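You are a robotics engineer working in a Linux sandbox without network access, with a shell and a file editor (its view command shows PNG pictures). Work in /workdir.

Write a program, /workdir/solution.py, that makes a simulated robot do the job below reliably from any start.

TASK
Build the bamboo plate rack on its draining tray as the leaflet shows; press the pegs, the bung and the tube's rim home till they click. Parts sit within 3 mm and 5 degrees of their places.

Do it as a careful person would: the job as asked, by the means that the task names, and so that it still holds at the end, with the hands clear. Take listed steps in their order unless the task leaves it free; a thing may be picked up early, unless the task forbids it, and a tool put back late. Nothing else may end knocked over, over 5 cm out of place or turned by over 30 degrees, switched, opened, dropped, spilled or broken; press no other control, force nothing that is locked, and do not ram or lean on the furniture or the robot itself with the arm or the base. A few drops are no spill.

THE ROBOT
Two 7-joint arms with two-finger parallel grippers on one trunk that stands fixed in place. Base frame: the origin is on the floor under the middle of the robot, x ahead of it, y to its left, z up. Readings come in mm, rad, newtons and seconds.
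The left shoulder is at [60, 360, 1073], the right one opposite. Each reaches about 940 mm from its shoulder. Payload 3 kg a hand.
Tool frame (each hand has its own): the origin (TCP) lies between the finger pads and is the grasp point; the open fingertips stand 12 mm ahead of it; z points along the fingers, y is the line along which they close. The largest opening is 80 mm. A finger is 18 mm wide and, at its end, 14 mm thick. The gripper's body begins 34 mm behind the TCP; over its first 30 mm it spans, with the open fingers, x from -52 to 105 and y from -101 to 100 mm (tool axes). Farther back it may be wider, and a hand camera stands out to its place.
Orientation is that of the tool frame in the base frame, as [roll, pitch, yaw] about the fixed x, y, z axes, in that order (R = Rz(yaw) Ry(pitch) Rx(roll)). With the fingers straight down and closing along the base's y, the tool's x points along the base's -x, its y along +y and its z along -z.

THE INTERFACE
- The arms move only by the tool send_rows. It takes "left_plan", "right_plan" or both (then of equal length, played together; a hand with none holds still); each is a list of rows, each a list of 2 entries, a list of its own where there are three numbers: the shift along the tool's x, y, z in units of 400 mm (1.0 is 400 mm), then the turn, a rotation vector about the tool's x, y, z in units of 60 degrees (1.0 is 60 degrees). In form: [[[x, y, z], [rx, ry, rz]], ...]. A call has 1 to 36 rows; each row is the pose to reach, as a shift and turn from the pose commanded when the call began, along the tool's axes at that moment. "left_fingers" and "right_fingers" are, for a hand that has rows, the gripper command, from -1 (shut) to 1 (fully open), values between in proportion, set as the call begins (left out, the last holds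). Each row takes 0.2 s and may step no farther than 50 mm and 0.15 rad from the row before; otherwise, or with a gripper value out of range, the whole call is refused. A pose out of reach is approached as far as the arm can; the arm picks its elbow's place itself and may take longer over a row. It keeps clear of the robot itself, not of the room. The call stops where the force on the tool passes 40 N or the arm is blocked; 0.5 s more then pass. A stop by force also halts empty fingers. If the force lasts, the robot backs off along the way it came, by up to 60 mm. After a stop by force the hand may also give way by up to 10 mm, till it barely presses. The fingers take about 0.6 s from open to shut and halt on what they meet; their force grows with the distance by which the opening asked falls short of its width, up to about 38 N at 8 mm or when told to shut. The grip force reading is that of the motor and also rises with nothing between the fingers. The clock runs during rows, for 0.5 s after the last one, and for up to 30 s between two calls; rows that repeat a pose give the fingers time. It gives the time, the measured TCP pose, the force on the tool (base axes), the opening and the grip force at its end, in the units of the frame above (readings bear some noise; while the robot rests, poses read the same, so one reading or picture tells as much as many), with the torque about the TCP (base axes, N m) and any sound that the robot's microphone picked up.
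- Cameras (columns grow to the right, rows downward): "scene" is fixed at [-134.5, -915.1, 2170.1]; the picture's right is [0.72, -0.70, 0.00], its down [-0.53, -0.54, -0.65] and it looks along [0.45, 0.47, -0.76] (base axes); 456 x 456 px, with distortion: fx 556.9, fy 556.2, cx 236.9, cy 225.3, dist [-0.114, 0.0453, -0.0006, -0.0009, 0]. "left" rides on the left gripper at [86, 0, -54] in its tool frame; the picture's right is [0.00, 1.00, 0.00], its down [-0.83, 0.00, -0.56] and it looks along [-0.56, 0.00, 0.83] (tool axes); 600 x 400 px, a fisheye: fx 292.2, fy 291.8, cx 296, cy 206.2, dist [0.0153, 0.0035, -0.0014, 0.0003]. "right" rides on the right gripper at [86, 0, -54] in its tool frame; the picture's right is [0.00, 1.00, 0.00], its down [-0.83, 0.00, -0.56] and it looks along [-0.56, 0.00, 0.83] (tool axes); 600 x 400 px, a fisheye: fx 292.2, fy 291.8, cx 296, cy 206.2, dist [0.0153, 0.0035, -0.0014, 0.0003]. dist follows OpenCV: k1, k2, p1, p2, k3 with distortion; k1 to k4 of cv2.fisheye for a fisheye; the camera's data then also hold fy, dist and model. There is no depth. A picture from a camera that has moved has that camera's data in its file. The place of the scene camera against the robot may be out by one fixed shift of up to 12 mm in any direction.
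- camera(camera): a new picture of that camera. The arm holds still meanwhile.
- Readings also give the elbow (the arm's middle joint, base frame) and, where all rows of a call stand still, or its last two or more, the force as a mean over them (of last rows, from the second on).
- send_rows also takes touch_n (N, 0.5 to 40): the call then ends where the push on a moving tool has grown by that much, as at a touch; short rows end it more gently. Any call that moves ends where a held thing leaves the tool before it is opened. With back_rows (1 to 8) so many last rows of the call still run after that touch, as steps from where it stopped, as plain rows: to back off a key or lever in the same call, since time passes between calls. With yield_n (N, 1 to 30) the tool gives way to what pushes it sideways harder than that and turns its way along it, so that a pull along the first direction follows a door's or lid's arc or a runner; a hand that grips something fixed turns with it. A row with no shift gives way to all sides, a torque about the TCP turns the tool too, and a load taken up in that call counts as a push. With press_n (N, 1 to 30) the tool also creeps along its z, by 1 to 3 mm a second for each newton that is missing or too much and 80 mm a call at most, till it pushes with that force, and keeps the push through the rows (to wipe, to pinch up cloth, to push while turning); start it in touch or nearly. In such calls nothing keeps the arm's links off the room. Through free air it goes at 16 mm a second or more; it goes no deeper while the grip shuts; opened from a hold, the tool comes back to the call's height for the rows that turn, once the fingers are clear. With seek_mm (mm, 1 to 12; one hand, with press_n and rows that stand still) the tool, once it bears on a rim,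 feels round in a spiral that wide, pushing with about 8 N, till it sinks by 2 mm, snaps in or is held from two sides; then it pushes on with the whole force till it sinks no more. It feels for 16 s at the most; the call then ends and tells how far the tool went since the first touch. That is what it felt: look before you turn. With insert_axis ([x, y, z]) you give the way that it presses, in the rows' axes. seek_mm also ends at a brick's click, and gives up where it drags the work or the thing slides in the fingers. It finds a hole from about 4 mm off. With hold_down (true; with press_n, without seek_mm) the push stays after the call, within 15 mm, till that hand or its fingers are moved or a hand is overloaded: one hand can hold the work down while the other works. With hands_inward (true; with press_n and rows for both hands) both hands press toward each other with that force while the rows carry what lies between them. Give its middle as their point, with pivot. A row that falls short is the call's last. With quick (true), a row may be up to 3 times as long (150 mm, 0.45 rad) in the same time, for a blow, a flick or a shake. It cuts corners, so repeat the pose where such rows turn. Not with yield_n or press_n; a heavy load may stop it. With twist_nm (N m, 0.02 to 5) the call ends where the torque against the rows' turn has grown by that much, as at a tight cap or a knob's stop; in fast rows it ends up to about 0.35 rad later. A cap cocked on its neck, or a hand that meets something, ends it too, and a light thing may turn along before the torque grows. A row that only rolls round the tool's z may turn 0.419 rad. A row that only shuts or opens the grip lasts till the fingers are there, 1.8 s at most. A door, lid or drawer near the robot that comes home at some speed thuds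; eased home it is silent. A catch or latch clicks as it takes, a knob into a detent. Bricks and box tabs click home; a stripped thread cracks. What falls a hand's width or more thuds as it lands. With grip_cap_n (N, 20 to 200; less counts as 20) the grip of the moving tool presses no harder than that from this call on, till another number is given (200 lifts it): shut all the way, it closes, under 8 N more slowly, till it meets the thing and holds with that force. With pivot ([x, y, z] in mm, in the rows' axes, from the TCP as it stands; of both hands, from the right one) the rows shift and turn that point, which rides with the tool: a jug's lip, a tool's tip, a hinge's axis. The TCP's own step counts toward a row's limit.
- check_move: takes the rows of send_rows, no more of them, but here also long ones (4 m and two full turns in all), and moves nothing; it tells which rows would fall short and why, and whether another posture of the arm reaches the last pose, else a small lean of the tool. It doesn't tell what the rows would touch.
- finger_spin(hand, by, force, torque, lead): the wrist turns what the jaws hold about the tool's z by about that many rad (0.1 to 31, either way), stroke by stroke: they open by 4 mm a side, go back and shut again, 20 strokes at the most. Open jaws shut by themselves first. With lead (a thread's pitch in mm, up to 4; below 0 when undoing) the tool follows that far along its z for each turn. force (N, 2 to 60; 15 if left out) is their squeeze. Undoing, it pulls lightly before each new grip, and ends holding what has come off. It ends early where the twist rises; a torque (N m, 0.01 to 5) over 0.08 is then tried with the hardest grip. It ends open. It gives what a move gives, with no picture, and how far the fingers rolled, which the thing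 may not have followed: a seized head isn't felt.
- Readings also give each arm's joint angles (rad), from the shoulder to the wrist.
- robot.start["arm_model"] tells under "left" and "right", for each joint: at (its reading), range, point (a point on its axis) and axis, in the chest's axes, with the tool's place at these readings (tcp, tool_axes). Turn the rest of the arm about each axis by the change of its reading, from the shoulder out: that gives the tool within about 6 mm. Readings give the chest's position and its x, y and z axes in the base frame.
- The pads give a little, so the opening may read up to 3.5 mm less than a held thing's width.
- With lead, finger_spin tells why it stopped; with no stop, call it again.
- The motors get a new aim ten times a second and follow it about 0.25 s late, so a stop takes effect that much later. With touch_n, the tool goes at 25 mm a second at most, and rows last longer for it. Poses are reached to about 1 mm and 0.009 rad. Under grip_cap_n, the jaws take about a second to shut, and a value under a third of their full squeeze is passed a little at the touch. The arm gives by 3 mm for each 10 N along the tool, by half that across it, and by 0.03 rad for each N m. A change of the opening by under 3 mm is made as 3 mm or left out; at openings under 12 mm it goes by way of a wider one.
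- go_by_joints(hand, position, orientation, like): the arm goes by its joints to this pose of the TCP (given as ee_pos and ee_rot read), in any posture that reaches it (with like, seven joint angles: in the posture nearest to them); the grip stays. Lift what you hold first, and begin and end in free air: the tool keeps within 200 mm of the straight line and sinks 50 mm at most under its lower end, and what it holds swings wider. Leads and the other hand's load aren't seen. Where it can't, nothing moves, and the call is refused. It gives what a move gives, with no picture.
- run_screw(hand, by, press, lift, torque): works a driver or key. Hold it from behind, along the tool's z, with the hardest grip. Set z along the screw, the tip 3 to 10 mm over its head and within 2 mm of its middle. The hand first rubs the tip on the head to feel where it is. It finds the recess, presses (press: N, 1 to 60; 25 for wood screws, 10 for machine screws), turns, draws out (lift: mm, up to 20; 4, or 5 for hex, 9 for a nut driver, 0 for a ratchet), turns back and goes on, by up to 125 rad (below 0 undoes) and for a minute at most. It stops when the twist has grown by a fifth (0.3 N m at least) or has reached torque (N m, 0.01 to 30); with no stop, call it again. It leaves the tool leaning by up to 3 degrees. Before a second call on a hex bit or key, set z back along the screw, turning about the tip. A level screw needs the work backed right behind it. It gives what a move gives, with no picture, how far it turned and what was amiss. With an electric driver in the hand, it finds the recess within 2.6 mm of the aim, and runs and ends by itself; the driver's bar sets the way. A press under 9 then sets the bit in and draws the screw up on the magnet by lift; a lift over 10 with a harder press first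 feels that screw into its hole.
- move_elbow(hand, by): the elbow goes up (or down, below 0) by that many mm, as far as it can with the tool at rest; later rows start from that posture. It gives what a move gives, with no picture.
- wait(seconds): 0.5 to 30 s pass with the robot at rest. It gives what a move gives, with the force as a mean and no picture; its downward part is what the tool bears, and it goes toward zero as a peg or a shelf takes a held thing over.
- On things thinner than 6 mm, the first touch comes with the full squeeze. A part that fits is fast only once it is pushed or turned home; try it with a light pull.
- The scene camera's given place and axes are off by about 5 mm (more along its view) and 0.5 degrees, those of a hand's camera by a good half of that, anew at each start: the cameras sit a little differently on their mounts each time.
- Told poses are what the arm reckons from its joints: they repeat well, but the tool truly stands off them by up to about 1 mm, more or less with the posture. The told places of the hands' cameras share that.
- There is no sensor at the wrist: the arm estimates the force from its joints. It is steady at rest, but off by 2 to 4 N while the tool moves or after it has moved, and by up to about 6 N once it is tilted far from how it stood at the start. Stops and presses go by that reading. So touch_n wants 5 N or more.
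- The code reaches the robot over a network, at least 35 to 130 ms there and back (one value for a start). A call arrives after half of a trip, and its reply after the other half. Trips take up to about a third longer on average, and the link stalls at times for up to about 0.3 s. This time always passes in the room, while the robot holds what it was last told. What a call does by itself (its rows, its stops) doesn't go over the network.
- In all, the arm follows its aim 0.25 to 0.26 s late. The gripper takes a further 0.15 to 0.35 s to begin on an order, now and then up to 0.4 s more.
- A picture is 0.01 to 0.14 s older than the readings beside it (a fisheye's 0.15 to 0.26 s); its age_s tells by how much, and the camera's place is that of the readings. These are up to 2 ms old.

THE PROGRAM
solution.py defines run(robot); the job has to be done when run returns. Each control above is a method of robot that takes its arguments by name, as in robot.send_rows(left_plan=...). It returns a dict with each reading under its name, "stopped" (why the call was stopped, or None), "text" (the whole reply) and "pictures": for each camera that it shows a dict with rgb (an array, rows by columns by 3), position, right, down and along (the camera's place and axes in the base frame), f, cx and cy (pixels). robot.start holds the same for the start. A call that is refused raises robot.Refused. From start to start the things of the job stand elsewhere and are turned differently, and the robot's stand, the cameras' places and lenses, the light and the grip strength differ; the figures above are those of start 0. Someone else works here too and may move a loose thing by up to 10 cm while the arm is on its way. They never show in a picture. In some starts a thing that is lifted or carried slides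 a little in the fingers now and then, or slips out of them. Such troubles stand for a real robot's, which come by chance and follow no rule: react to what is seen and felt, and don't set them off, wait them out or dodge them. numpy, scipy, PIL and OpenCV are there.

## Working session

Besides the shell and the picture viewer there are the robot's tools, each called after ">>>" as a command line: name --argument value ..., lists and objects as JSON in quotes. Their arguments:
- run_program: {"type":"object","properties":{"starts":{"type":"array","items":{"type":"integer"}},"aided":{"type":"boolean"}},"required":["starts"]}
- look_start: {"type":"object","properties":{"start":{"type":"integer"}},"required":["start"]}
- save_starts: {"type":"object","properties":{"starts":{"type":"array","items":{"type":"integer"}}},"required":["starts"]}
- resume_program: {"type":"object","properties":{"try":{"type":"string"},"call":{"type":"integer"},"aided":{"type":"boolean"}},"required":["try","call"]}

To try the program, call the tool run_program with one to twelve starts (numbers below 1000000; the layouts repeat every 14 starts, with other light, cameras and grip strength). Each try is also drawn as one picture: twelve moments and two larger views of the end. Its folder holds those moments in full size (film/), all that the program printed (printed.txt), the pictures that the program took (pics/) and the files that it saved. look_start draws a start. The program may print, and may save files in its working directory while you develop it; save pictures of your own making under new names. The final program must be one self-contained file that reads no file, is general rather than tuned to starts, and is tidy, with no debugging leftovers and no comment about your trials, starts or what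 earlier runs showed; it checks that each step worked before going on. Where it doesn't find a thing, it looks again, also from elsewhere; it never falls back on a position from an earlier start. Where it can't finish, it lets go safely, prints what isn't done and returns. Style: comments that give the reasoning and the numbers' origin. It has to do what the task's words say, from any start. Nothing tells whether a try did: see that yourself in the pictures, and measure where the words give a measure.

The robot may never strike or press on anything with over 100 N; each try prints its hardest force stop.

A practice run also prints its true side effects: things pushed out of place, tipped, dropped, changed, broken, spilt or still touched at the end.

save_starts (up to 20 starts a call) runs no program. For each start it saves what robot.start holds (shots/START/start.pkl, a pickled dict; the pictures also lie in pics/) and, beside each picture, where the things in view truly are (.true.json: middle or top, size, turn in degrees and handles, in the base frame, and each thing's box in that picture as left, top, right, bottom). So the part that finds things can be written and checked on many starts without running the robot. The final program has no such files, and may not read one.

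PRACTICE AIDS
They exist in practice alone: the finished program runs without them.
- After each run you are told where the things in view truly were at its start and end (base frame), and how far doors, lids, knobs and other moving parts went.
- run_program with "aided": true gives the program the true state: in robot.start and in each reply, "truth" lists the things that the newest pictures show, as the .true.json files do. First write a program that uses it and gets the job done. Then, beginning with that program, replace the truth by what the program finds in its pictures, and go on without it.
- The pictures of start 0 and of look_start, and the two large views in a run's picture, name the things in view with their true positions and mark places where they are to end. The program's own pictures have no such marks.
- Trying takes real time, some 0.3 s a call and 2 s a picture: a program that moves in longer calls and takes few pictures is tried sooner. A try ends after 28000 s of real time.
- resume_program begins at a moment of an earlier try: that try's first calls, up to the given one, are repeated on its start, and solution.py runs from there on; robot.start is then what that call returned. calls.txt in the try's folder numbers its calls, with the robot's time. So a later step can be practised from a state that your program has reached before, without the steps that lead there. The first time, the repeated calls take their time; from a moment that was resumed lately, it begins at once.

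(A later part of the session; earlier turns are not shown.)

>>> run_program --starts '[1,13]'

```text
start 1: the program ran to its end; ended at 1209 s after 562 calls; force stops 0; side effects: none; picture: runs/029_start1/film.png
truly, at the start (base frame, mm): draining tray middle [749.0, -100.0, 751.0], turned -88.0 degrees; rack foot middle [597.0, 28.0, 752.0], turned -105.0 degrees; rack rail middle [793.0, 184.0, 751.0], turned -8.0 degrees; rack foot middle [735.0, 126.0, 752.0], turned 2.0 degrees; rack rail middle [888.0, 377.0, 751.0], turned -147.0 degrees; drain sieve middle [562.0, -290.0, 744.0], turned -8.0 degrees; chopstick tube middle [705.0, -525.0, 792.0], turned -17.0 degrees; rack peg middle [684.0, -311.0, 784.0], turned -95.0 degrees; rack peg middle [728.0, -315.0, 784.0], turned -95.0 degrees; rack peg middle [772.0, -318.0, 784.0], turned -95.0 degrees; rack peg middle [816.0, -322.0, 784.0], turned -95.0 degrees; rack peg middle [860.0, -326.0, 784.0], turned -95.0 degrees; rack peg middle [681.0, -355.0, 784.0], turned -95.0 degrees; rack peg middle [725.0, -359.0, 784.0], turned -95.0 degrees; rack peg middle [769.0, -362.0, 784.0], turned -95.0 degrees; rack peg middle [812.0, -366.0, 784.0], turned -95.0 degrees
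truly, at the end (base frame, mm): draining tray middle [750.0, -98.0, 751.0], turned -88.0 degrees; rack foot middle [753.0, -157.0, 756.0], turned -178.0 degrees; rack rail middle [787.0, -59.0, 765.0], turned 92.0 degrees; rack foot middle [745.0, 35.0, 756.0], turned 2.0 degrees; rack rail middle [711.0, -62.0, 765.0], turned 92.0 degrees; drain sieve middle [789.0, -219.0, 748.0], turned -6.0 degrees; chopstick tube middle [788.0, -219.0, 805.0], turned -15.0 degrees; rack peg middle [790.0, -131.0, 804.0], turned -58.0 degrees; rack peg middle [712.0, -98.0, 804.0], turned -88.0 degrees; rack peg middle [711.0, -62.0, 804.0], turned -103.0 degrees; rack peg middle [786.0, -23.0, 804.0], turned -118.0 degrees; rack peg middle [785.0, 13.0, 804.0], turned -73.0 degrees; rack peg middle [714.0, -134.0, 804.0], turned -88.0 degrees; rack peg middle [789.0, -95.0, 804.0], turned -102.0 degrees; rack peg middle [787.0, -59.0, 804.0], turned -103.0 degrees; rack peg middle [710.0, -26.0, 804.0], turned -88.0 degrees
The rack is built.

start 13: the program ran to its end; ended at 985 s after 450 calls; force stops 0; side effects: none; picture: runs/029_start13/film.png
truly, at the start (base frame, mm): draining tray middle [747.0, -4.0, 751.0], turned -88.0 degrees; rack foot middle [750.0, 208.0, 752.0], turned 10.0 degrees; rack rail middle [821.0, 347.0, 751.0], turned -5.0 degrees; rack foot middle [875.0, 280.0, 752.0], turned 7.0 degrees; rack rail middle [674.0, 502.0, 751.0], turned 146.0 degrees; drain sieve middle [586.0, -444.0, 744.0], turned -50.0 degrees; chopstick tube middle [769.0, -429.0, 792.0], turned -165.0 degrees; rack peg middle [685.0, -287.0, 784.0], turned -76.0 degrees; rack peg middle [728.0, -276.0, 784.0], turned -76.0 degrees; rack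 peg middle [771.0, -266.0, 784.0], turned -76.0 degrees; rack peg middle [813.0, -255.0, 784.0], turned -76.0 degrees; rack peg middle [856.0, -245.0, 784.0], turned -76.0 degrees; rack peg middle [696.0, -330.0, 784.0], turned -76.0 degrees; rack peg middle [738.0, -319.0, 784.0], turned -76.0 degrees; rack peg middle [781.0, -309.0, 784.0], turned -76.0 degrees; rack peg middle [824.0, -298.0, 784.0], turned -76.0 degrees
truly, at the end (base frame, mm): draining tray middle [748.0, -3.0, 751.0], turned -88.0 degrees; rack foot middle [743.0, 130.0, 756.0], turned 2.0 degrees; rack rail middle [709.0, 32.0, 765.0], turned -88.0 degrees; rack foot middle [751.0, -62.0, 756.0], turned 2.0 degrees; rack rail middle [785.0, 36.0, 765.0], turned 92.0 degrees; drain sieve middle [786.0, -123.0, 748.0], turned -51.0 degrees; chopstick tube middle [787.0, -124.0, 805.0], turned -172.0 degrees; rack peg middle [787.0, -36.0, 804.0], turned -28.0 degrees; rack peg middle [786.0, 0.0, 804.0], turned -28.0 degrees; rack peg middle [785.0, 36.0, 804.0], turned -43.0 degrees; rack peg middle [783.0, 72.0, 804.0], turned -43.0 degrees; rack peg middle [782.0, 108.0, 804.0], turned -43.0 degrees; rack peg middle [706.0, 105.0, 804.0], turned -72.0 degrees; rack peg middle [708.0, 69.0, 804.0], turned -73.0 degrees; rack peg middle [709.0, 33.0, 804.0], turned -73.0 degrees; rack peg middle [711.0, -3.0, 804.0], turned -73.0 degrees
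The rack is built.
```

```bash
cd /workdir && ls && cat mk.sh && wc -l src/*.py && cat tmp/drop.py && cat tmp/log.py && ./st 029
```

```text
__pycache__
base.py
dev.py
geo.py
lg
mk.sh
old
pics
py
runs
shots
solution.py
src
st
start0
tmp
truth.py
v.py
#!/bin/sh
# build solution.py from the sources, plus an optional trial tail
cd /workdir; cat src/*.py > solution.py; for f in "$@"; do cat $f >> solution.py; done; python3 -m py_compile solution.py
   363 src/a_shapes.py
   306 src/b_vision.py
   163 src/c_search.py
   132 src/c_trace.py
   192 src/d_arm.py
   362 src/e_plan.py
   635 src/f_job.py
  2153 total

# development: let parts fall on their way, to try the recovery
import time as _time
_seed = int(_time.time() * 1000) % 100000; _rng = np.random.default_rng(_seed); note("seed", _seed)
CHANCE = dict(bung=0.7, foot=0.5, rail=0.5, peg=0.2, sieve=0.9, tube=0.8, rim=0.9)
_take, _go, _install, _armed, _dropped = Job.take, Job.go, Job.install, [False], set()
def _take2(self, part, plan):
    _take(self, part, plan); _armed[0] = part not in _dropped and _rng.random() < CHANCE[part.kind]; _dropped.add(part)
def _go2(self, arm, way, **options):
    if self.load and _armed[0]:
        _armed[0] = False; k = int(min(_rng.integers(2, 15), len(way) - 1))
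        self.feel(arm, way[:k]); note("DROP", self.load.kind, k, len(way), self.load.middle)
        arm.follow(way[k:k + 2], min(arm.gap + 10, 80), settle=1); arm.follow([arm.aim], 0, settle=4)
        self.feel(arm, [arm.aim])
    return _go(self, arm, way, **options)
_fill = Job.fill
def _fill2(self, rail):
    try: _fill(self, rail)
    except Trouble as e: note("TROUBLE", "GAVE UP", e); print("gave up:", e); self.empty_hand()
Job.take, Job.go, Job.fill = _take2, _go2, _fill2


# ---- development logging (not part of the final program) ----
import pickle, traceback
np.set_printoptions(precision=2, suppress=True, linewidth=200, legacy='1.25')
_log = open("log.txt", "w"); _shots = []; _job = []
def _fmt(w):
    if isinstance(w, (tuple, list)): return "(" + " ".join(_fmt(x) for x in w) + ")"
    if isinstance(w, (float, np.floating)): return "%.2f" % w
    if isinstance(w, Thing): return w.kind
    if isinstance(w, Picture): return "pic%d" % w.number
    return str(w)
def _state():
    job = _job[0]
    return [(t.kind, t.pose, job.scene.index(t.parent) if t.parent in job.scene else (t.parent.side if isinstance(t.parent, Arm) else None)) for t in job.scene]
def note(*words):
    print(" ".join(_fmt(w) for w in words), file=_log, flush=True)
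    for w in words:
        if isinstance(w, Picture):
            _shots.append(dict(what=words[0], kind=_fmt(words[1]), number=w.number, tool=w.tool, gap=w.gap_, mount=w.mount.local.copy(), sway=w.sway.local.copy(), scene=_state(),
                               mounts={a.side: a.mount.local.copy() for a in _job[0].arms}, table=_job[0].table, working=getattr(_job[0].working, 'side', None),
                               columns={_job[0].scene.index(t): c for t, c in _job[0].columns.items() if t in _job[0].scene}))
_call, _count = Link.call, [0]
def _logged(self, name, **a):
    try: r = _call(self, name, **a)
    except Exception as e:
        print("   REFUSED", name, e, file=_log, flush=True); raise
    _count[0] += 1
    if name != "camera":
        side = a.get("hand") or ("left" if "left_plan" in a else "right")
        extra = {k: v for k, v in a.items() if "plan" not in k and k not in ("insert_axis", "position", "orientation", "like")}
        keys = ("mean force", "allow a turn", "time", "_ee_", "_ft_", "_finger_gap", "_grasp_force", "_joint", "_elbow", "chest")
        text = " | ".join(l for l in r["text"].splitlines() if not any(k in l.split(":")[0] for k in keys))
        text = text.replace("the force on the tool changed by as much as was asked; the commanded pose now lies on the row's line, as far along as the tool got", "TOUCH")
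        text = text.replace("it sank and bears again, or is held from two sides; the commanded pose is now the measured one", "SANK").replace("tool went since the first touch", "went")
        extra = {k.replace(side + "_", ""): (round(v, 2) if isinstance(v, float) else v) for k, v in extra.items()}
        print("   #%d t%.1f %s %s n%d %s p%s F%s q3=%.2f gap%.1f %s" % (_count[0], r["time"], name[:4], side[0], len(a.get(side + "_plan", [])), extra or "",
              np.round(r[side + "_ee_pos"], 1), np.round(r[side + "_ft_force"], 1), r[side + "_joint angles"][2], r[side + "_finger_gap"], text), file=_log, flush=True)
    return r
Link.call = _logged
_picture = Arm.picture
def _numbered(self):
    p = _picture(self); p.number = _count[0]; p.gap_ = self.gap; return p
Arm.picture = _numbered
_init = Job.__init__
def _keep(self, robot):
    _init(self, robot); _job.append(self)
Job.__init__ = _keep
_run = run
def run(robot):
    try: _run(robot)
    except Exception:
        traceback.print_exc(file=_log); print("CRASH", traceback.format_exc()[-300:])
    finally:
        _log.flush(); pickle.dump(_shots, open("shots.pkl", "wb"))
029_start1 buR 8.3 8.5 3.1 !24 | foL <the tray is not where it was> down-0.94 {[749.81 -98.72 751.25] [ 0. -0. 1.] pic76} | foL <the foot slipped out of the fingers> {[658.34 316.66 750. ] [ 0. -1. 0.] pic92} | foL>rest down-0.42 {[661.18 359.61 815. ] [-1. 0. 0.] pic112} | foL>rest down0.76 {[660.39 359.74 752. ] [0. 0. 1.] pic136} | foL 0.3 (1.1 0.88) | foR 3.2 3.7 3.3 3.7 2.5 (1.2 0.96) | raL <the rail slipped out of the fingers> {[788.2 130.75 751.01] [-0. 0. 1.] pic194} | raR <the rail slipped out of the fingers> {[779.34 130.21 751.01] [-0. -0. 1.] pic212} | raR 1.4 (1.1 0.97) | raL 0.5 (1.1 0.96) | peR 11.9 0.1 | peR 12.1 5.8 !24 | peR 11.8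 5.8 !24 | peR 11.9 4.7 !24 | peR 11.8 5.2 !24 | peR 12.0 4.8 !24 | peR 12.1 -0.1 | peR 11.8 5.2 !24 | peR 12.0 4.8 !24 | peR 11.6 6.2 !24 | peR 11.9 7.5 !24 | peR 11.9 11.1 5.2 !24 | siR 1.3 poke0.60 | tuR SLID-15.76 1.2 (0.9 0.92) | riR 7.7 1.4 !24
029_start13 buR <the bung is not where it was> {[550.8 96.13 750.5 ] [ 1. -0.02 -0. ] pic41} | buR>rest down-0.28 {[619.12 278.85 750. ] [-0. -0. 1.] pic64} | buL 2.6 !24 | foL 6.7 0.8 (1.1 0.98) | foL 0.2 (0.7 0.93) | raL 0.1 (0.6 0.84) | raL 0.7 (0.6 0.80) | peR 12.2 10.7 ~-0.40 | peL 11.9 10.7 ~4.99 !24 | peR 11.8 5.7 !24 | peR 11.9 5.0 !24 | peR 11.9 5.3 !24 | peR 12.1 4.7 !24 | peR 11.9 4.7 !24 | peR 12.2 5.1 !24 | peR 12.0 5.6 !24 | peR 12.0 5.1 !24 | peR 11.9 10.3 ~0.89 !6 | siR 0.6 poke0.68 | tuR 1.2 (0.7 0.92) | riR 1.7 !24
```

```bash
cd /workdir && cat src/f_job.py
```

```text
# ----------------------------------------------------------------------------
# The job.
# ----------------------------------------------------------------------------

COUNTS = {"tube": 1, "holder": 1, "rail": 2, "foot": 2, "bung": 1, "rim": 1, "sieve": 1}
PRESSED = ("bung", "peg", "rim")
HEADROOM = 18.0  # over all things on a way; a part may slide some 10 mm down in the fingers
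MOST_MOVES, MOST_TROUBLES = 16, 6  # for one part; righting it alone may take four moves


def note(*words):
    pass


def miss_of(pose, goal):
    """Shift (mm) and turn (degrees) from a pose to its goal, in the goal's axes."""
    twist = to_twist(inverse(goal) @ pose)
    return twist[:3], np.degrees(twist[3:])


def strays_by(part, seat):
    """How far a part's edges lie from where they would in the seat, whichever way round it fits."""
    return np.abs(distance_to(seat, part.points) - distance_to(part, part.points)).max()


class Job:
    def __init__(self, robot):
        self.link = Link(robot)
        self.arms = [Arm(self.link, side) for side in ("left", "right")]
        self.scene, self.tray, self.table = [], None, None
        self.working = None  # the arm that is not parked
        self.load = None  # the part in its fingers
        self.load_gap, self.hold = None, None  # their gap, and the tool in the part's frame, as known without a picture
        self.felt_slide = False
        self.columns = {}  # of each peg in the holder
        self.clicked, self.fitted = set(), []

    def all_but(self, *things):
        return [thing for thing in self.scene if not set(things) & set(thing.lineage())]

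    # -- moving about ---------------------------------------------------------

    def room_on(self, arm, way):
        """The least room that the hand and its load have at each of these poses."""
        points, way, things = hand_points(arm.gap), np.array(way), self.all_but(self.load)
        if self.load:
            points = np.vstack([points, apply(self.load.local, self.load.shape.points[::4])])
        world = apply_all(way, points)
        return np.min([clearance(world, 0, things), clearance(arm.posture(way)[3], WRIST_RADIUS, things),
                       world[..., 2].min(axis=1) - TABLE_Z], axis=0)

    def cleared(self, arm, way):
        """The poses, kept within reach and raised where they would pass too near to anything."""
        for _ in range(30):
            way = [arm.within_reach(tool) for tool in way]
            lack = HEADROOM - self.room_on(arm, way)
            if lack.max() <= 0:
                break
            lifts = ndimage.maximum_filter1d(np.where(lack > 0, lack + 5, 0), 3)
            way = [raised(tool, lift) for tool, lift in zip(way, lifts)]
        return way

    def carrying_way(self, arm, start, goal):
        """A load goes low, round tall things rather than over them, and well inside the table's edge."""
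        low, ways = min(start[2, 3], goal[2, 3]), []
        aside = unit(np.cross(UP, (goal - start)[:3, 3]))
        for bulge in (0, -70, 70, -140, 140, -220, 220):
            way = [start] + arm.line(start, goal, step=20 / (1 + abs(bulge) / 250))
            way = [raised(shifted(tool, bulge * np.sin(angle) * aside), (low - tool[2, 3]) * (0 < angle < np.pi))
                   for tool, angle in zip(way, np.linspace(0, np.pi, len(way)))]
            way = np.array(self.cleared(arm, way))
            way[:, 2, 3] = ndimage.grey_closing(way[:, 2, 3], 7, mode="nearest")  # no short dips
            middles = (way @ self.load.local @ pose_of(self.load.shape.middle))[:, :3, 3]
            risks = 50 + way[:, 2, 3] - low + 5 * np.maximum(70 - inside(self.table, middles), 0)
            ways.append((np.linalg.norm(np.diff(middles[:, :2], axis=0), axis=1) @ risks[1:], list(way)))
            if risks.max() < 90 and not bulge:
                break
        return min(ways, key=lambda entry: entry[0])[1]

    def engage(self, arm):
        """One hand works at a time."""
        if self.working not in (None, arm):
            self.park(self.working)
        self.working = arm

    def travel(self, arm, goal, opening=None):
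        """Up, across and down."""
        self.engage(arm)
        start = arm.aim
        if self.load:
            # The first stretch is slow and straight up, out of whatever the part stands in.
            lifted = raised(start, np.clip(HEADROOM - self.room_on(arm, [start])[0], 0, HEADROOM))
            way = arm.line(start, lifted, 6) + arm.through([lifted] + self.carrying_way(arm, lifted, goal) + [goal], 24)
        else:
            way = [start] + arm.line(start, goal)
            if np.linalg.norm((goal - start)[:2, 3]) > 60:  # over everything, wherever it may have been moved to
                way = [raised(tool, max(TABLE_Z + 150 - tool[2, 3], 0)) for tool in way]
            way = self.cleared(arm, way)
            way = arm.line(start, way[0], 25) + arm.through(way, 45) + arm.line(way[-1], goal, 25)
        self.go(arm, way, opening=opening, settle=2)

    def feel(self, arm, way, **options):
        """A move that may end early, at a touch; tells why it did."""
        stopped = arm.follow(way, **options)
        if self.load and arm.gap < self.load_gap - 5:
            part, self.load = self.load, None
            part.attach(None)
            part.pose = rested(part.kind, part.pose)
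            note("SLIPPED", part.kind, part.middle)
            raise Trouble(f"the {part.kind} slipped out of the fingers")
        return stopped

    def go(self, arm, way, **options):
        """A move that has to arrive."""
        stopped = self.feel(arm, way, **options)
        shift, turn = miss_of(arm.tool, way[-1])
        if stopped:
            raise Trouble(stopped)
        if np.linalg.norm(shift) > 6 or np.linalg.norm(turn) > 3:
            arm.fell_short = True
            raise Trouble("the arm fell short of its way")

    def rise(self, arm, by, step=23):
        self.feel(arm, arm.line(arm.aim, raised(arm.aim, by), step), settle=2)

    def park(self, arm):
        """High over the table's end: clear of the other arm, and far enough out not to fold over the shoulder."""
        spot = tool_pose((660, arm.sign * 500, 990), 0)
        if arm.twisted:  # it may be unable to turn the hand, so it goes there as it is
            self.engage(arm)
            self.rise(arm, (spot - arm.aim)[2, 3])
            self.feel(arm, arm.line(arm.aim, shifted(arm.aim, (spot - arm.aim)[:3, 3])))
            arm.untwist(spot)
        else:
            self.travel(arm, spot)
        self.working = None

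    # -- looking --------------------------------------------------------------

    def overview(self, shift, close_up):
        """Pictures of the whole table from above and, with close_up, of its middle from three sides."""
        views = [(720, 470, 1010, -180, 34), (720, 260, 1010, -180, 34), (690, 50, 1010, -180, 34)]
        views += [(720, 40, 880, yaw, 0) for yaw in (-180, -90, 0)] * close_up
        pictures = []
        for arm, (x, y, z, yaw, tilt) in itertools.product(self.arms, views):
            view = tool_pose((x + shift[0], arm.sign * (y + shift[1]), z), arm.sign * yaw, tilt)
            self.travel(arm, self.cleared(arm, [view])[0], FULL_OPENING)
            pictures.append(arm.picture())
        return pictures

    def survey(self):
        """Find everything and calibrate the cameras; if something is missing, look again from elsewhere."""
        for arm in self.arms:
            self.park(arm)
        for shift in ((0, 0), (-70, 70), (30, -50)):
            missing = self.take_stock(self.overview(shift, close_up=True))
            if not missing:
                return
            self.scene = []
        raise Trouble(f"the {missing} is nowhere to be seen")

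    def take_stock(self, pictures):
        """Build the scene from the pictures; returns the kind of the first thing that they don't show."""
        self.tray = Thing("tray", np.eye(4))
        self.scene = [self.tray]
        if not search(pictures, self.tray, self.scene, candidates=2):
            return "tray"
        self.calibrate(pictures, (10, 6, 4, 3))
        self.table = find_table(pictures)
        self.scene += filter(None, [find_leaflet(pictures)])
        for kind, count in COUNTS.items():
            for _ in range(count):
                thing = Thing(kind, np.eye(4))
                self.scene.append(thing)
                for index, at in enumerate(HOLDER_HOLES if kind == "holder" else []):
                    self.scene.append(Thing("peg", pose_of((*at, PEG_IN_HOLDER)), parent=thing))
                    self.columns[self.scene[-1]] = index // 2
                if not search(pictures, thing, self.scene, self.table):
                    return kind
        self.calibrate(pictures, (4, 3, 2.5))
        note("surveyed", "all", pictures[-1])
        return None

    def calibrate(self, pictures, reaches):
        things = [lying_flat(thing) for thing in self.scene if thing.parent is None and thing.kind != "leaflet"]
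        mounts = [Unknown(arm.mount, (3, 3, 5), 0.4, np.eye(4)) for arm in self.arms]
        fit(pictures, things + mounts + [swaying(picture) for picture in pictures], self.scene, reaches)

    def refit(self, pictures, thing):
        """Fit a thing at rest, with all that sits in it, to near pictures; tells whether it is there.

        It is first taken to be where it was: a wide search can lock on to shading in a poorly seen direction.
        """
        before = thing.pose
        guesses = [Guess(before, lambda: [lying_flat(thing, 1.5, 0.7)], (9, 5, 3), 0),
                   Guess(before, lambda: [lying_flat(thing, 10, 10)], (24, 12, 6, 3), 0.1)]
        there = best_fit(pictures, thing, self.scene, guesses, enough=0.8, within=2.0) >= 0.5
        if not there:
            thing.pose = before
        note("refit", thing.kind, there, miss_of(thing.pose, before), pictures[-1])
        return there

    def still_there(self, arm, thing):
        """A near look before a grasp."""
        expected, base = thing.middle, thing.lineage()[-1]
        if not self.refit([arm.picture()], base) or np.linalg.norm(thing.middle - expected) > 6:
            raise Trouble(f"the {base.kind} is not where it was", base)

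    def look_round(self, centre):
        """Four pictures of a place, with the camera looking straight down from 260 mm and from four sides."""
        arm = self.working if abs(centre[1]) < 150 else self.arms[int(centre[1] < 0)]
        pictures = []
        for dx, dy in ((10, 0), (-70, 120), (-160, 0), (-70, -120)):
            view = tool_pose((centre[0] + dx, centre[1] + dy, TABLE_Z + 170), 180, 34)
            self.travel(arm, self.cleared(arm, [view])[0], FULL_OPENING)
            pictures.append(arm.picture())
            note("round", "view", pictures[-1])
        return pictures

    def find_in(self, pictures, thing, centre):
        if thing.kind not in GRIPS:
            return search(pictures, thing, self.scene, self.table)
        place = Thing(thing.kind, thing.pose, parent=thing.parent)
        if not locate(pictures, thing, self.scene, self.table, centre):
            return False
        if thing.parent and strays_by(thing, place) < 2.5:
            thing.pose = place.pose
        else:
            thing.attach(None)
        return True

    def find_again(self, thing):
        """Find a thing anew, and whatever near it may have been knocked; failing that, search the whole table."""
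        centre = thing.middle
        for last_try in (False, True):
            pictures = self.look_round(centre)
            near = [other for other in self.all_but(thing) if other.parent is None and other.kind != "leaflet"
                    and distance_to(other, centre) < 80]
            lost = [other for other in near if not self.refit(pictures, other)] + [thing]
            # The largest first, or a foot might be taken for a part of a rail. Till then the rest explain nothing.
            lost.sort(key=lambda other: -other.shape.radius)
            scene, found = self.scene, set()
            for index, other in enumerate(lost):
                self.scene = [entry for entry in scene if not set(lost[index + 1:]) & set(entry.lineage())]
                if self.find_in(pictures, other, centre):
                    found.add(other)
            self.scene = scene
            note("found", thing.kind, [(other.kind, other in found) for other in lost], thing.middle, thing.pose[2, :3], pictures[-1])
            if thing in found:
                return
            if last_try:
                raise Trouble(f"the {thing.kind} is nowhere to be seen")
            pictures = self.overview((0, 0), close_up=False)
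            if thing.kind in GRIPS:
                _, pose = Trace(pictures, thing.kind, self.all_but(thing), self.table, AREA).take_best()
                centre = apply(pose, thing.shape.middle)
            elif search(pictures, thing, self.scene, self.table):
                centre = thing.middle

    def refit_load(self, picture):
        """Fit the held part, which may have slid down in the fingers and swung about the pads as it did."""
        part, tool = self.load, picture.tool
        # Small parts show too little of that: a guess would fit by chance. A peg's slide is felt instead.
        large = part.kind in BARS + ("tube", "rim")
        slides = (0, 5, 10, 15) if large else (0,)
        swings = (0, -6, 6, -12, 12) if large or (part.kind == "peg" and self.felt_slide) else (0,)
        play = 2.0 if part.kind in BARS or self.felt_slide else 1.0
        guesses = [Guess(raised(tool @ pose_of(pitch=swing) @ inverse(self.hold), -slide),
                         lambda: [pinched(part, tool, play), swaying(picture)], (8, 4, 3),
                         0.04 * (bool(slide) + bool(swing)))
                   for slide in slides for swing in swings]
        share = best_fit([picture], part, self.scene, guesses, enough=0.8 if part.kind in BARS else np.inf)
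        note("held", part.kind, share, miss_of(part.pose, guesses[0].pose), picture)
        if share < 0.3:
            part.pose = guesses[0].pose

    def sight(self, picture, seat):
        """Fit the held part and its seat in one picture, so that the camera's errors cancel."""
        part = self.load
        before = part.pose, seat.pose
        loose = (2.0, 2.0, 2.0) if part.kind in BARS else (2.0, 2.0, 0.3)
        unknowns = [swaying(picture), Unknown(part, loose, 1.0, pose_of(part.pose[:3, 3]))]
        unknowns += [lying_flat(thing, 1.0, 0.5) for thing in seat.lineage()[1:]]
        fit([picture], unknowns, self.scene, (8, 4, 3, 2.5))
        note("sight", part.kind, miss_of(part.pose, before[0]), miss_of(seat.pose, before[1]),
             agreement([picture], part, self.scene), agreement([picture], self.tray, self.scene), picture)

    def looks_seated(self, arm, part):
        """Whether a picture shows a part in the place where it was let go; if so, its pose is refined."""
        picture, place = arm.picture(), part.local.copy()
< truncated lines 293-354 >
...the load and the seat."""
        arm, part, seat = plan.arm, self.load, plan.goal
        # The arm ignores turns under half a degree, so a bar arrives turned by more and is then turned true.
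        above = self.tool_for(plan, GRIPS[part.kind].entry + 24, askew=1.5 * (part.kind in BARS))
        views = [shifted(above, 30 * (seat.pose @ pose_of(yaw=angle))[:3, 0])
                 for angle in ((90, 270) if part.kind in BARS else range(0, 360, 45))]
        costs = []
        for view, room, reach in zip(views, self.room_on(arm, views), arm.posture(np.array(views))[0]):
            picture, load = arm.last_picture.foreseen(view), Thing(part.kind, view @ part.local)
            scene = self.all_but(part) + [load]
            doubts = (doubt(picture, pinched(load, view), scene, load.pose[:3, 3]),
                      doubt(picture, lying_flat(seat.parent, 3, 1), scene, seat.pose[:3, 3]))
            note("   view", doubts, room, reach)
            costs.append(np.log(np.hypot(*doubts)) - min(room, HEADROOM) / 10 - min(reach, 30) / 20)
        return views[np.argmin(costs)]

    def take_aim(self, plan):
        """Find how the load sits in the fingers, and how its seat lies to it."""
        arm, part, seat = plan.arm, self.load, plan.goal
        self.travel(arm, self.viewpoint(plan))
        picture = arm.picture()
        if not self.refit([picture], self.tray):
            raise Trouble("the tray is not where it was", self.tray)
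        self.refit_load(picture)
        self.sight(picture, seat)
        # The height in the fingers is known better from the grasp than from a picture, unless the part has slid.
        slide = (arm.tool @ inverse(self.hold) @ pose_of(part.shape.middle))[2, 3] - part.middle[2]
        if abs(slide) < 3:
            part.pose = raised(part.pose, slide)
        entry = GRIPS[part.kind].entry
        self.go(arm, arm.line(arm.aim, self.tool_for(plan, entry + 24), step=12))
        if part.kind not in BARS:  # these fit more tightly
            self.feel(arm, arm.line(arm.aim, self.tool_for(plan, entry + 8), step=4), settle=2, touch_n=10)
            self.sight(arm.picture(), seat)

    def tap(self, plan, offset):
        """Lower the load till it touches, this far off the seat's middle; returns its height."""
        arm, entry = plan.arm, GRIPS[self.load.kind].entry
        above = shifted(self.tool_for(plan, entry + 3), offset)
        clear = raised(arm.aim, max(above[2, 3] - arm.aim[2, 3], 0))
        if not self.feel(arm, arm.line(arm.aim, clear, 4) + arm.line(clear, above, 4), settle=1, touch_n=12):
            arm.aim = arm.tool  # what the joints' friction has left undone is added to the next rows
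            self.feel(arm, arm.line(above, raised(above, -entry - 7), step=1.1), touch_n=7)
        note("tap", self.load.kind, self.height_over(plan), offset[:2], (self.load.pose - release_pose(plan.goal) @ plan.put)[:2, 3])
        return self.height_over(plan)

    def has_slid(self, above):
        """Take in that the load touched this much higher than it should have; tells whether that calls for a new look."""
        surprise = abs(above) > 1.8
        self.felt_slide |= surprise
        above = max(above, -2)  # nothing slides up, so it must have missed what it was to touch
        self.load.pose, self.hold = raised(self.load.pose, -above), raised(self.hold, above)
        return surprise

    def probe(self, plan, taps):
        """Lower the load into its seat. Where it lands on the edge, lift it and try a little aside.

        Tapping drags nothing along and can't lever the part round in the pads, as feeling along the edge could.
        """
        arm, kind, grip = plan.arm, self.load.kind, GRIPS[self.load.kind]
        # A first tap on the rail's top, beside the hole, tells how far down a peg reaches.
        if kind == "peg" and self.has_slid(self.tap(plan, 6 * plan.goal.parent.pose[:3, 1]) - grip.entry - 0.4):
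            return False
        for count in range(taps):
            # A sunflower spiral, as close as the seats are wide: they take a part that is up to 0.8 mm off.
            height = self.tap(plan, pose_of(yaw=137.5 * count)[:3, 0] * np.sqrt(count) * 0.75)
            if height > grip.entry + 2.5:
                return not self.has_slid(height - grip.entry)
            if kind == "peg" and grip.within < height < grip.entry - 0.4:  # caught in the hole's mouth
                self.feel(arm, [arm.aim], settle=3, seek_mm=2, press_n=8, insert_axis=list(-arm.tool[2, :3]))
                note("sought", kind, self.height_over(plan))
            if -4 < self.height_over(plan) < grip.within:
                return True
        return False

    def insert(self, plan):
        with plan.arm.trying(self.tool_for(plan, 0)):
            for taps in (6, 10, 16):
                self.take_aim(plan)
                if self.probe(plan, taps):
                    return
                self.rise(plan.arm, GRIPS[self.load.kind].entry + 10 - self.height_over(plan), step=6)
            raise Trouble(f"the {self.load.kind} does not go in")

    def press(self, arm, part, home, forces):
        """Press a part down, no harder than it takes; tells whether it is home, as it is with the tool at that pose."""
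        for force in forces:
            # The arm gives by 0.3 mm a newton, and the stop comes a quarter of a second late.
            depth = max((arm.tool - home)[2, 3], 0) + 0.6 * force + 3
            self.feel(arm, arm.line(arm.aim, raised(arm.aim, -depth), step=1.2), touch_n=force)
            height = (arm.tool - home)[2, 3]
            note("pressed", part.kind, force, height, self.link.clicks)
            if self.link.clicks and part.kind in PRESSED:
                self.clicked.add(part)
                return True
            # The sieve doesn't click, nor does a peg in a hole that is not its own.
            if part.kind in ("sieve", "peg") and -4 < height < 2.5:
                return True
        return False

    def push(self, part, seat, forces):
        """Press on the top of a part that lies in its seat, with the fingertips; tells whether it is home."""
        opening = 46.0 * (part.kind == "rim")  # which is pressed on its ring
        arm, home = plan_push(self.arms, seat, opening, self.all_but(part))
        if not arm:
            raise Trouble(f"there is no room to press the {part.kind} down")
        self.travel(arm, raised(home, 25), opening)
        is_home = self.press(arm, part, home, forces)
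        self.rise(arm, LOOK_HEIGHT)
        return is_home

    def pull_tray(self, seat):
        """Slide the tray nearer by its wall."""
        cost, arm, hold, shift = plan_pull(self.arms, self.tray, seat, self.scene, self.table)
        note("pull", cost, arm.side if arm else None, shift, hold[:3, 3] if arm else None)
        if cost >= reach_cost(self.arms, seat):
            return
        self.travel(arm, raised(self.tray.pose @ hold, LOOK_HEIGHT), WALL_OPENING)
        self.still_there(arm, self.tray)
        self.grasp(arm, self.tray.pose @ hold, WALL_WIDTH)
        self.feel(arm, arm.line(arm.aim, shifted(arm.aim, shift), step=4), touch_n=15)
        self.tray.pose = shifted(self.tray.pose, (arm.tool - self.tray.pose @ hold)[:3, 3] * [1, 1, 0])
        arm.set_fingers(WALL_OPENING)
        self.rise(arm, LOOK_HEIGHT)
        self.still_there(arm, self.tray)

    def empty_hand(self):
        """Set aside what the hand holds, and lift the hand clear."""
        arm = self.load.parent if self.load else self.working
        if arm and arm.twisted:
            self.park(arm)
        elif arm and not self.load:
            self.rise(arm, LOOK_HEIGHT)
        if self.load:
            plan = plan_aside(self.arms, self.load, self.all_but(self.load), self.table)
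            if not plan.arm:
                raise Trouble(f"there is no room to put the {self.load.kind} down")
            self.set_down(plan)

    # -- the leaflet's steps --------------------------------------------------

    def put_in(self, plan):
        """Put the load into its seat, press it home where it has to click, and make sure of that."""
        arm, part = plan.arm, self.load
        self.link.clicks = 0
        self.insert(plan)
        # Pegs click at 15 N, bung and rim mostly at 24. Harder than that a part would slide up in the fingers.
        is_home = part.kind in PRESSED and self.press(arm, part, self.tool_for(plan, 0), (15, 24))
        self.let_go(plan)
        if part.kind == "sieve":  # it can hardly be seen in the socket
            is_home = self.push(part, part, (10,))
        elif part.kind in PRESSED:
            is_home = is_home or self.push(part, part, (24, 36))
        else:
            is_home = self.looks_seated(arm, part)
        if not is_home:
            raise Trouble(f"the {part.kind} does not sit right")

    def sort_out(self, doubtful, seat):
        """Empty the hand and find out where a thing is; tells whether it turns out to be in the seat."""
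        self.empty_hand()
        if doubtful.kind == seat.kind == "sieve" and strays_by(doubtful, seat) < 40 and self.push(doubtful, seat, (10,)):
            doubtful.pose = seat.pose
        else:
            self.find_again(doubtful)
        seated = doubtful.kind == seat.kind and seat.kind not in PRESSED and strays_by(doubtful, seat) < 2.5
        if seated:
            doubtful.attach(seat.parent)
        return seated

    def install(self, seat, parts):
        """Bring one of the parts to the seat, and return it. After any trouble: empty the hand, look, start afresh."""
        troubles, part, doubtful = 0, None, None
        for arm in self.arms:
            arm.failures = []
        for _ in range(MOST_MOVES):
            try:
                if doubtful and self.sort_out(doubtful, seat):
                    return doubtful
                doubtful = None
                if reach_cost(self.arms, seat) > 1.5:
                    self.pull_tray(seat)
                plans = {part: plan_step(self.arms, part, seat, self.scene, self.table) for part in parts}
                part = min(plans, key=lambda part: plans[part].cost)
                plan, parts = plans[part], [part]
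                if not plan.arm:
                    raise Trouble(f"no hand can take the {part.kind}")
                note("plan", part.kind, plan.arm.side, plan.cost, plan.arm.angles(part.pose @ plan.pick @ plan.hold),
                     plan.arm.angles(plan.goal.pose @ plan.put @ plan.hold), plan.hold[:3, 3], plan.goal.middle, plan.goal.pose[2, :3], plan.goal.parent is not None)
                was_upright = not turns_to_go(part.kind, part.pose)
                self.take(part, plan)
                if plan.goal.parent:
                    self.put_in(plan)
                    return part
                self.set_down(plan)
                doubtful = None if was_upright else part  # one that was turned may have rolled or tipped
            except Trouble as trouble:
                note("TROUBLE", trouble)
                troubles += 1
                if troubles > MOST_TROUBLES:
                    raise
                doubtful = trouble.thing or doubtful or part or self.tray
        raise Trouble(f"the {seat.kind} can't be brought to its place")

    def loose(self, kind):
        return [thing for thing in self.all_but(self.tray) if thing.kind == kind]

    def mount(self, kind, base, local):
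        part = self.install(Thing(kind, base.pose @ local, parent=base), self.loose(kind))
        self.fitted.append(kind)
        return part

    def fill(self, rail):
        """Press five pegs home. A peg clicks in one hole only and slides through freely in the others.

        The holder keeps them in the order of the holes, but neither it nor the rail shows from which end.
        So a peg that stays silent is moved on, and each click or silence tells more about the order.
        """
        seats = [Thing("peg", rail.pose @ pose_of((x, 0, RAIL_HEIGHT - TENON)), parent=rail) for x in HOLE_XS]
        orders, silent, stray = [seats, seats[::-1]], set(), None
        free = sorted(seats, key=lambda seat: -np.linalg.norm(seat.middle - self.arms[1].shoulder))
        while free:
            pairs = [(seat, peg) for seat in free for peg in ([stray] if stray else self.loose("peg"))
                     if (seat, peg) not in silent]
            pairs = [(seat, peg) for seat, peg in pairs
                     if any(order[self.columns[peg]] is seat for order in orders)] or pairs
            if not pairs:
                raise Trouble("a peg clicks in none of the free holes")
            seat = pairs[0][0]
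            peg = self.install(seat, [peg for other, peg in pairs if other is seat])
            clicked = peg in self.clicked
            note("PEG", self.columns[peg], seats.index(seat), clicked)
            orders = [order for order in orders if (order[self.columns[peg]] is seat) == clicked]
            stray = None if clicked else peg
            if clicked:
                free.remove(seat)
                self.fitted.append("peg")
            else:
                silent.add((seat, peg))

    def build(self):
        tray = self.tray
        self.mount("bung", tray, pose_of((*BOSS_AT, BOSS_TOP - BUNG_STEM)))
        for x in FOOT_XS:
            self.mount("foot", tray, pose_of((x, 0, TRAY_FLOOR), 90))
        height = TRAY_FLOOR + FOOT_NOTCH_FLOOR - RAIL_NOTCH
        for rail in [self.mount("rail", tray, pose_of((RAIL_X, y, height))) for y in RAIL_YS]:
            self.fill(rail)
        self.mount("sieve", tray, pose_of((*SOCKET_AT, TRAY_FLOOR)))
        tube = self.mount("tube", tray, pose_of((*SOCKET_AT, TRAY_FLOOR + SIEVE_HEIGHT)))
        along = yaw_of(tray.pose) - yaw_of(tube.pose)
        self.mount("rim", tube, pose_of((0, 0, TUBE_HEIGHT - RIM_SKIRT), along))

    def withdraw(self):
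        """Leave both hands empty and clear of the work."""
        for _ in range(3):
            with contextlib.suppress(Trouble):
                self.empty_hand()
                break
        if self.load:  # with no place to put it, it is lowered on to whatever lies under it
            arm, self.load = self.load.parent, None
            arm.follow(arm.line(arm.aim, raised(arm.aim, TABLE_Z - arm.aim[2, 3]), step=2), touch_n=6)
            arm.set_fingers(min(arm.gap + 10, FULL_OPENING))
            self.rise(arm, LOOK_HEIGHT)
        if self.working:
            self.park(self.working)


def run(robot):
    job = Job(robot)
    try:
        job.survey()
        job.build()
    except Trouble as trouble:
        missing = Counter(COUNTS, peg=len(HOLDER_HOLES)) - Counter(job.fitted + ["holder"])
        print(f"Not finished: {trouble}. Still to be fitted:", ", ".join(f"{kind} x {missing[kind]}" for kind in missing))
    else:
        print("The rack is built.")
    try:
        job.withdraw()
    except Trouble as trouble:
        print("The hands could not be moved clear:", trouble)
```

```bash
cd /workdir && sed -n 288,358p src/f_job.py
```

```text
             agreement([picture], part, self.scene), agreement([picture], self.tray, self.scene), picture)

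    def looks_seated(self, arm, part):
        """Whether a picture shows a part in the place where it was let go; if so, its pose is refined."""
        picture, place = arm.picture(), part.local.copy()
        self.refit([picture], self.tray)
        unknowns = [swaying(picture), lying_flat(self.tray, 3, 2), lying_flat(part, 1.5, 1, 1.5, 1.5)]
        fit([picture], unknowns, self.scene, (6, 3, 2.5))
        share, seen = agreement([picture], part, self.scene)[0], inverse(place) @ part.local
        off = np.linalg.norm(apply(seen, part.shape.points) - part.shape.points, axis=1).max()
        note("placed", part.kind, off, miss_of(part.local, place), share, picture)
        seated = share >= 0.35 and off <= 4
        part.local = place @ pose_of((*seen[:2, 3], 0), yaw_of(seen)) if seated else place
        return seated

    # -- handling -------------------------------------------------------------

    def grasp(self, arm, tool, width):
        self.go(arm, arm.line(arm.aim, raised(tool, 32), step=10))
        self.feel(arm, arm.line(arm.aim, tool, step=4), touch_n=10)
        if np.linalg.norm((arm.tool - tool)[:3, 3]) > 3:
            raise Trouble("something is in the way of the fingers")
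        arm.set_fingers(0)
        note("gripped", arm.gap, miss_of(arm.tool, tool))
        if not width - 3.5 < arm.gap < width + 2:  # the pads give by up to 3.5 mm
            arm.set_fingers(min(width + 16, FULL_OPENING))
            raise Trouble("the fingers did not close on what they should")

    def take(self, part, plan):
        arm = plan.arm
        if arm.twisted:
            self.park(arm)
        with arm.trying(part.pose @ plan.pick @ plan.hold) as tool:
            self.travel(arm, raised(tool, LOOK_HEIGHT), plan.width + GRIPS[part.kind].play)
            self.still_there(arm, part)
            self.grasp(arm, part.pose @ plan.pick @ plan.hold, plan.width)
        part.pose = part.pose @ plan.pick
        part.attach(arm)
        self.load, self.load_gap, self.hold, self.felt_slide = part, arm.gap, inverse(part.local), False

    def tool_for(self, plan, height, askew=0.0):
        """The tool pose that holds the load this high above where it is to be let go."""
        return raised(release_pose(plan.goal), height) @ pose_of(yaw=askew) @ plan.put @ inverse(self.load.local)

    def height_over(self, plan):
        return (self.load.pose - release_pose(plan.goal) @ plan.put)[2, 3]

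    def let_go(self, plan):
        part, self.load = self.load, None
        part.attach(plan.goal.parent)
        part.pose = plan.goal.pose
        plan.arm.set_fingers(plan.width + GRIPS[part.kind].play)
        self.rise(plan.arm, LOOK_HEIGHT)

    def set_down(self, plan):
        """Lower the load till it touches the table."""
        arm = plan.arm
        with arm.trying(self.tool_for(plan, 0)):
            self.travel(arm, self.tool_for(plan, 24))
            self.refit_load(arm.picture())
            self.feel(arm, arm.line(arm.aim, self.tool_for(plan, 4), step=3)
                      + arm.line(self.tool_for(plan, 4), self.tool_for(plan, -10), step=1.2), touch_n=6)
        note("down", self.load.kind, self.height_over(plan), miss_of(self.load.pose, plan.goal.pose))
        self.let_go(plan)

    def viewpoint(self, plan):
        """A pose beside the seat from which a picture tells most about both the load and the seat."""
        arm, part, seat = plan.arm, self.load, plan.goal
        # The arm ignores turns under half a degree, so a bar arrives turned by more and is then turned true.
        above = self.tool_for(plan, GRIPS[part.kind].entry + 24, askew=1.5 * (part.kind in BARS))
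        views = [shifted(above, 30 * (seat.pose @ pose_of(yaw=angle))[:3, 0])
```

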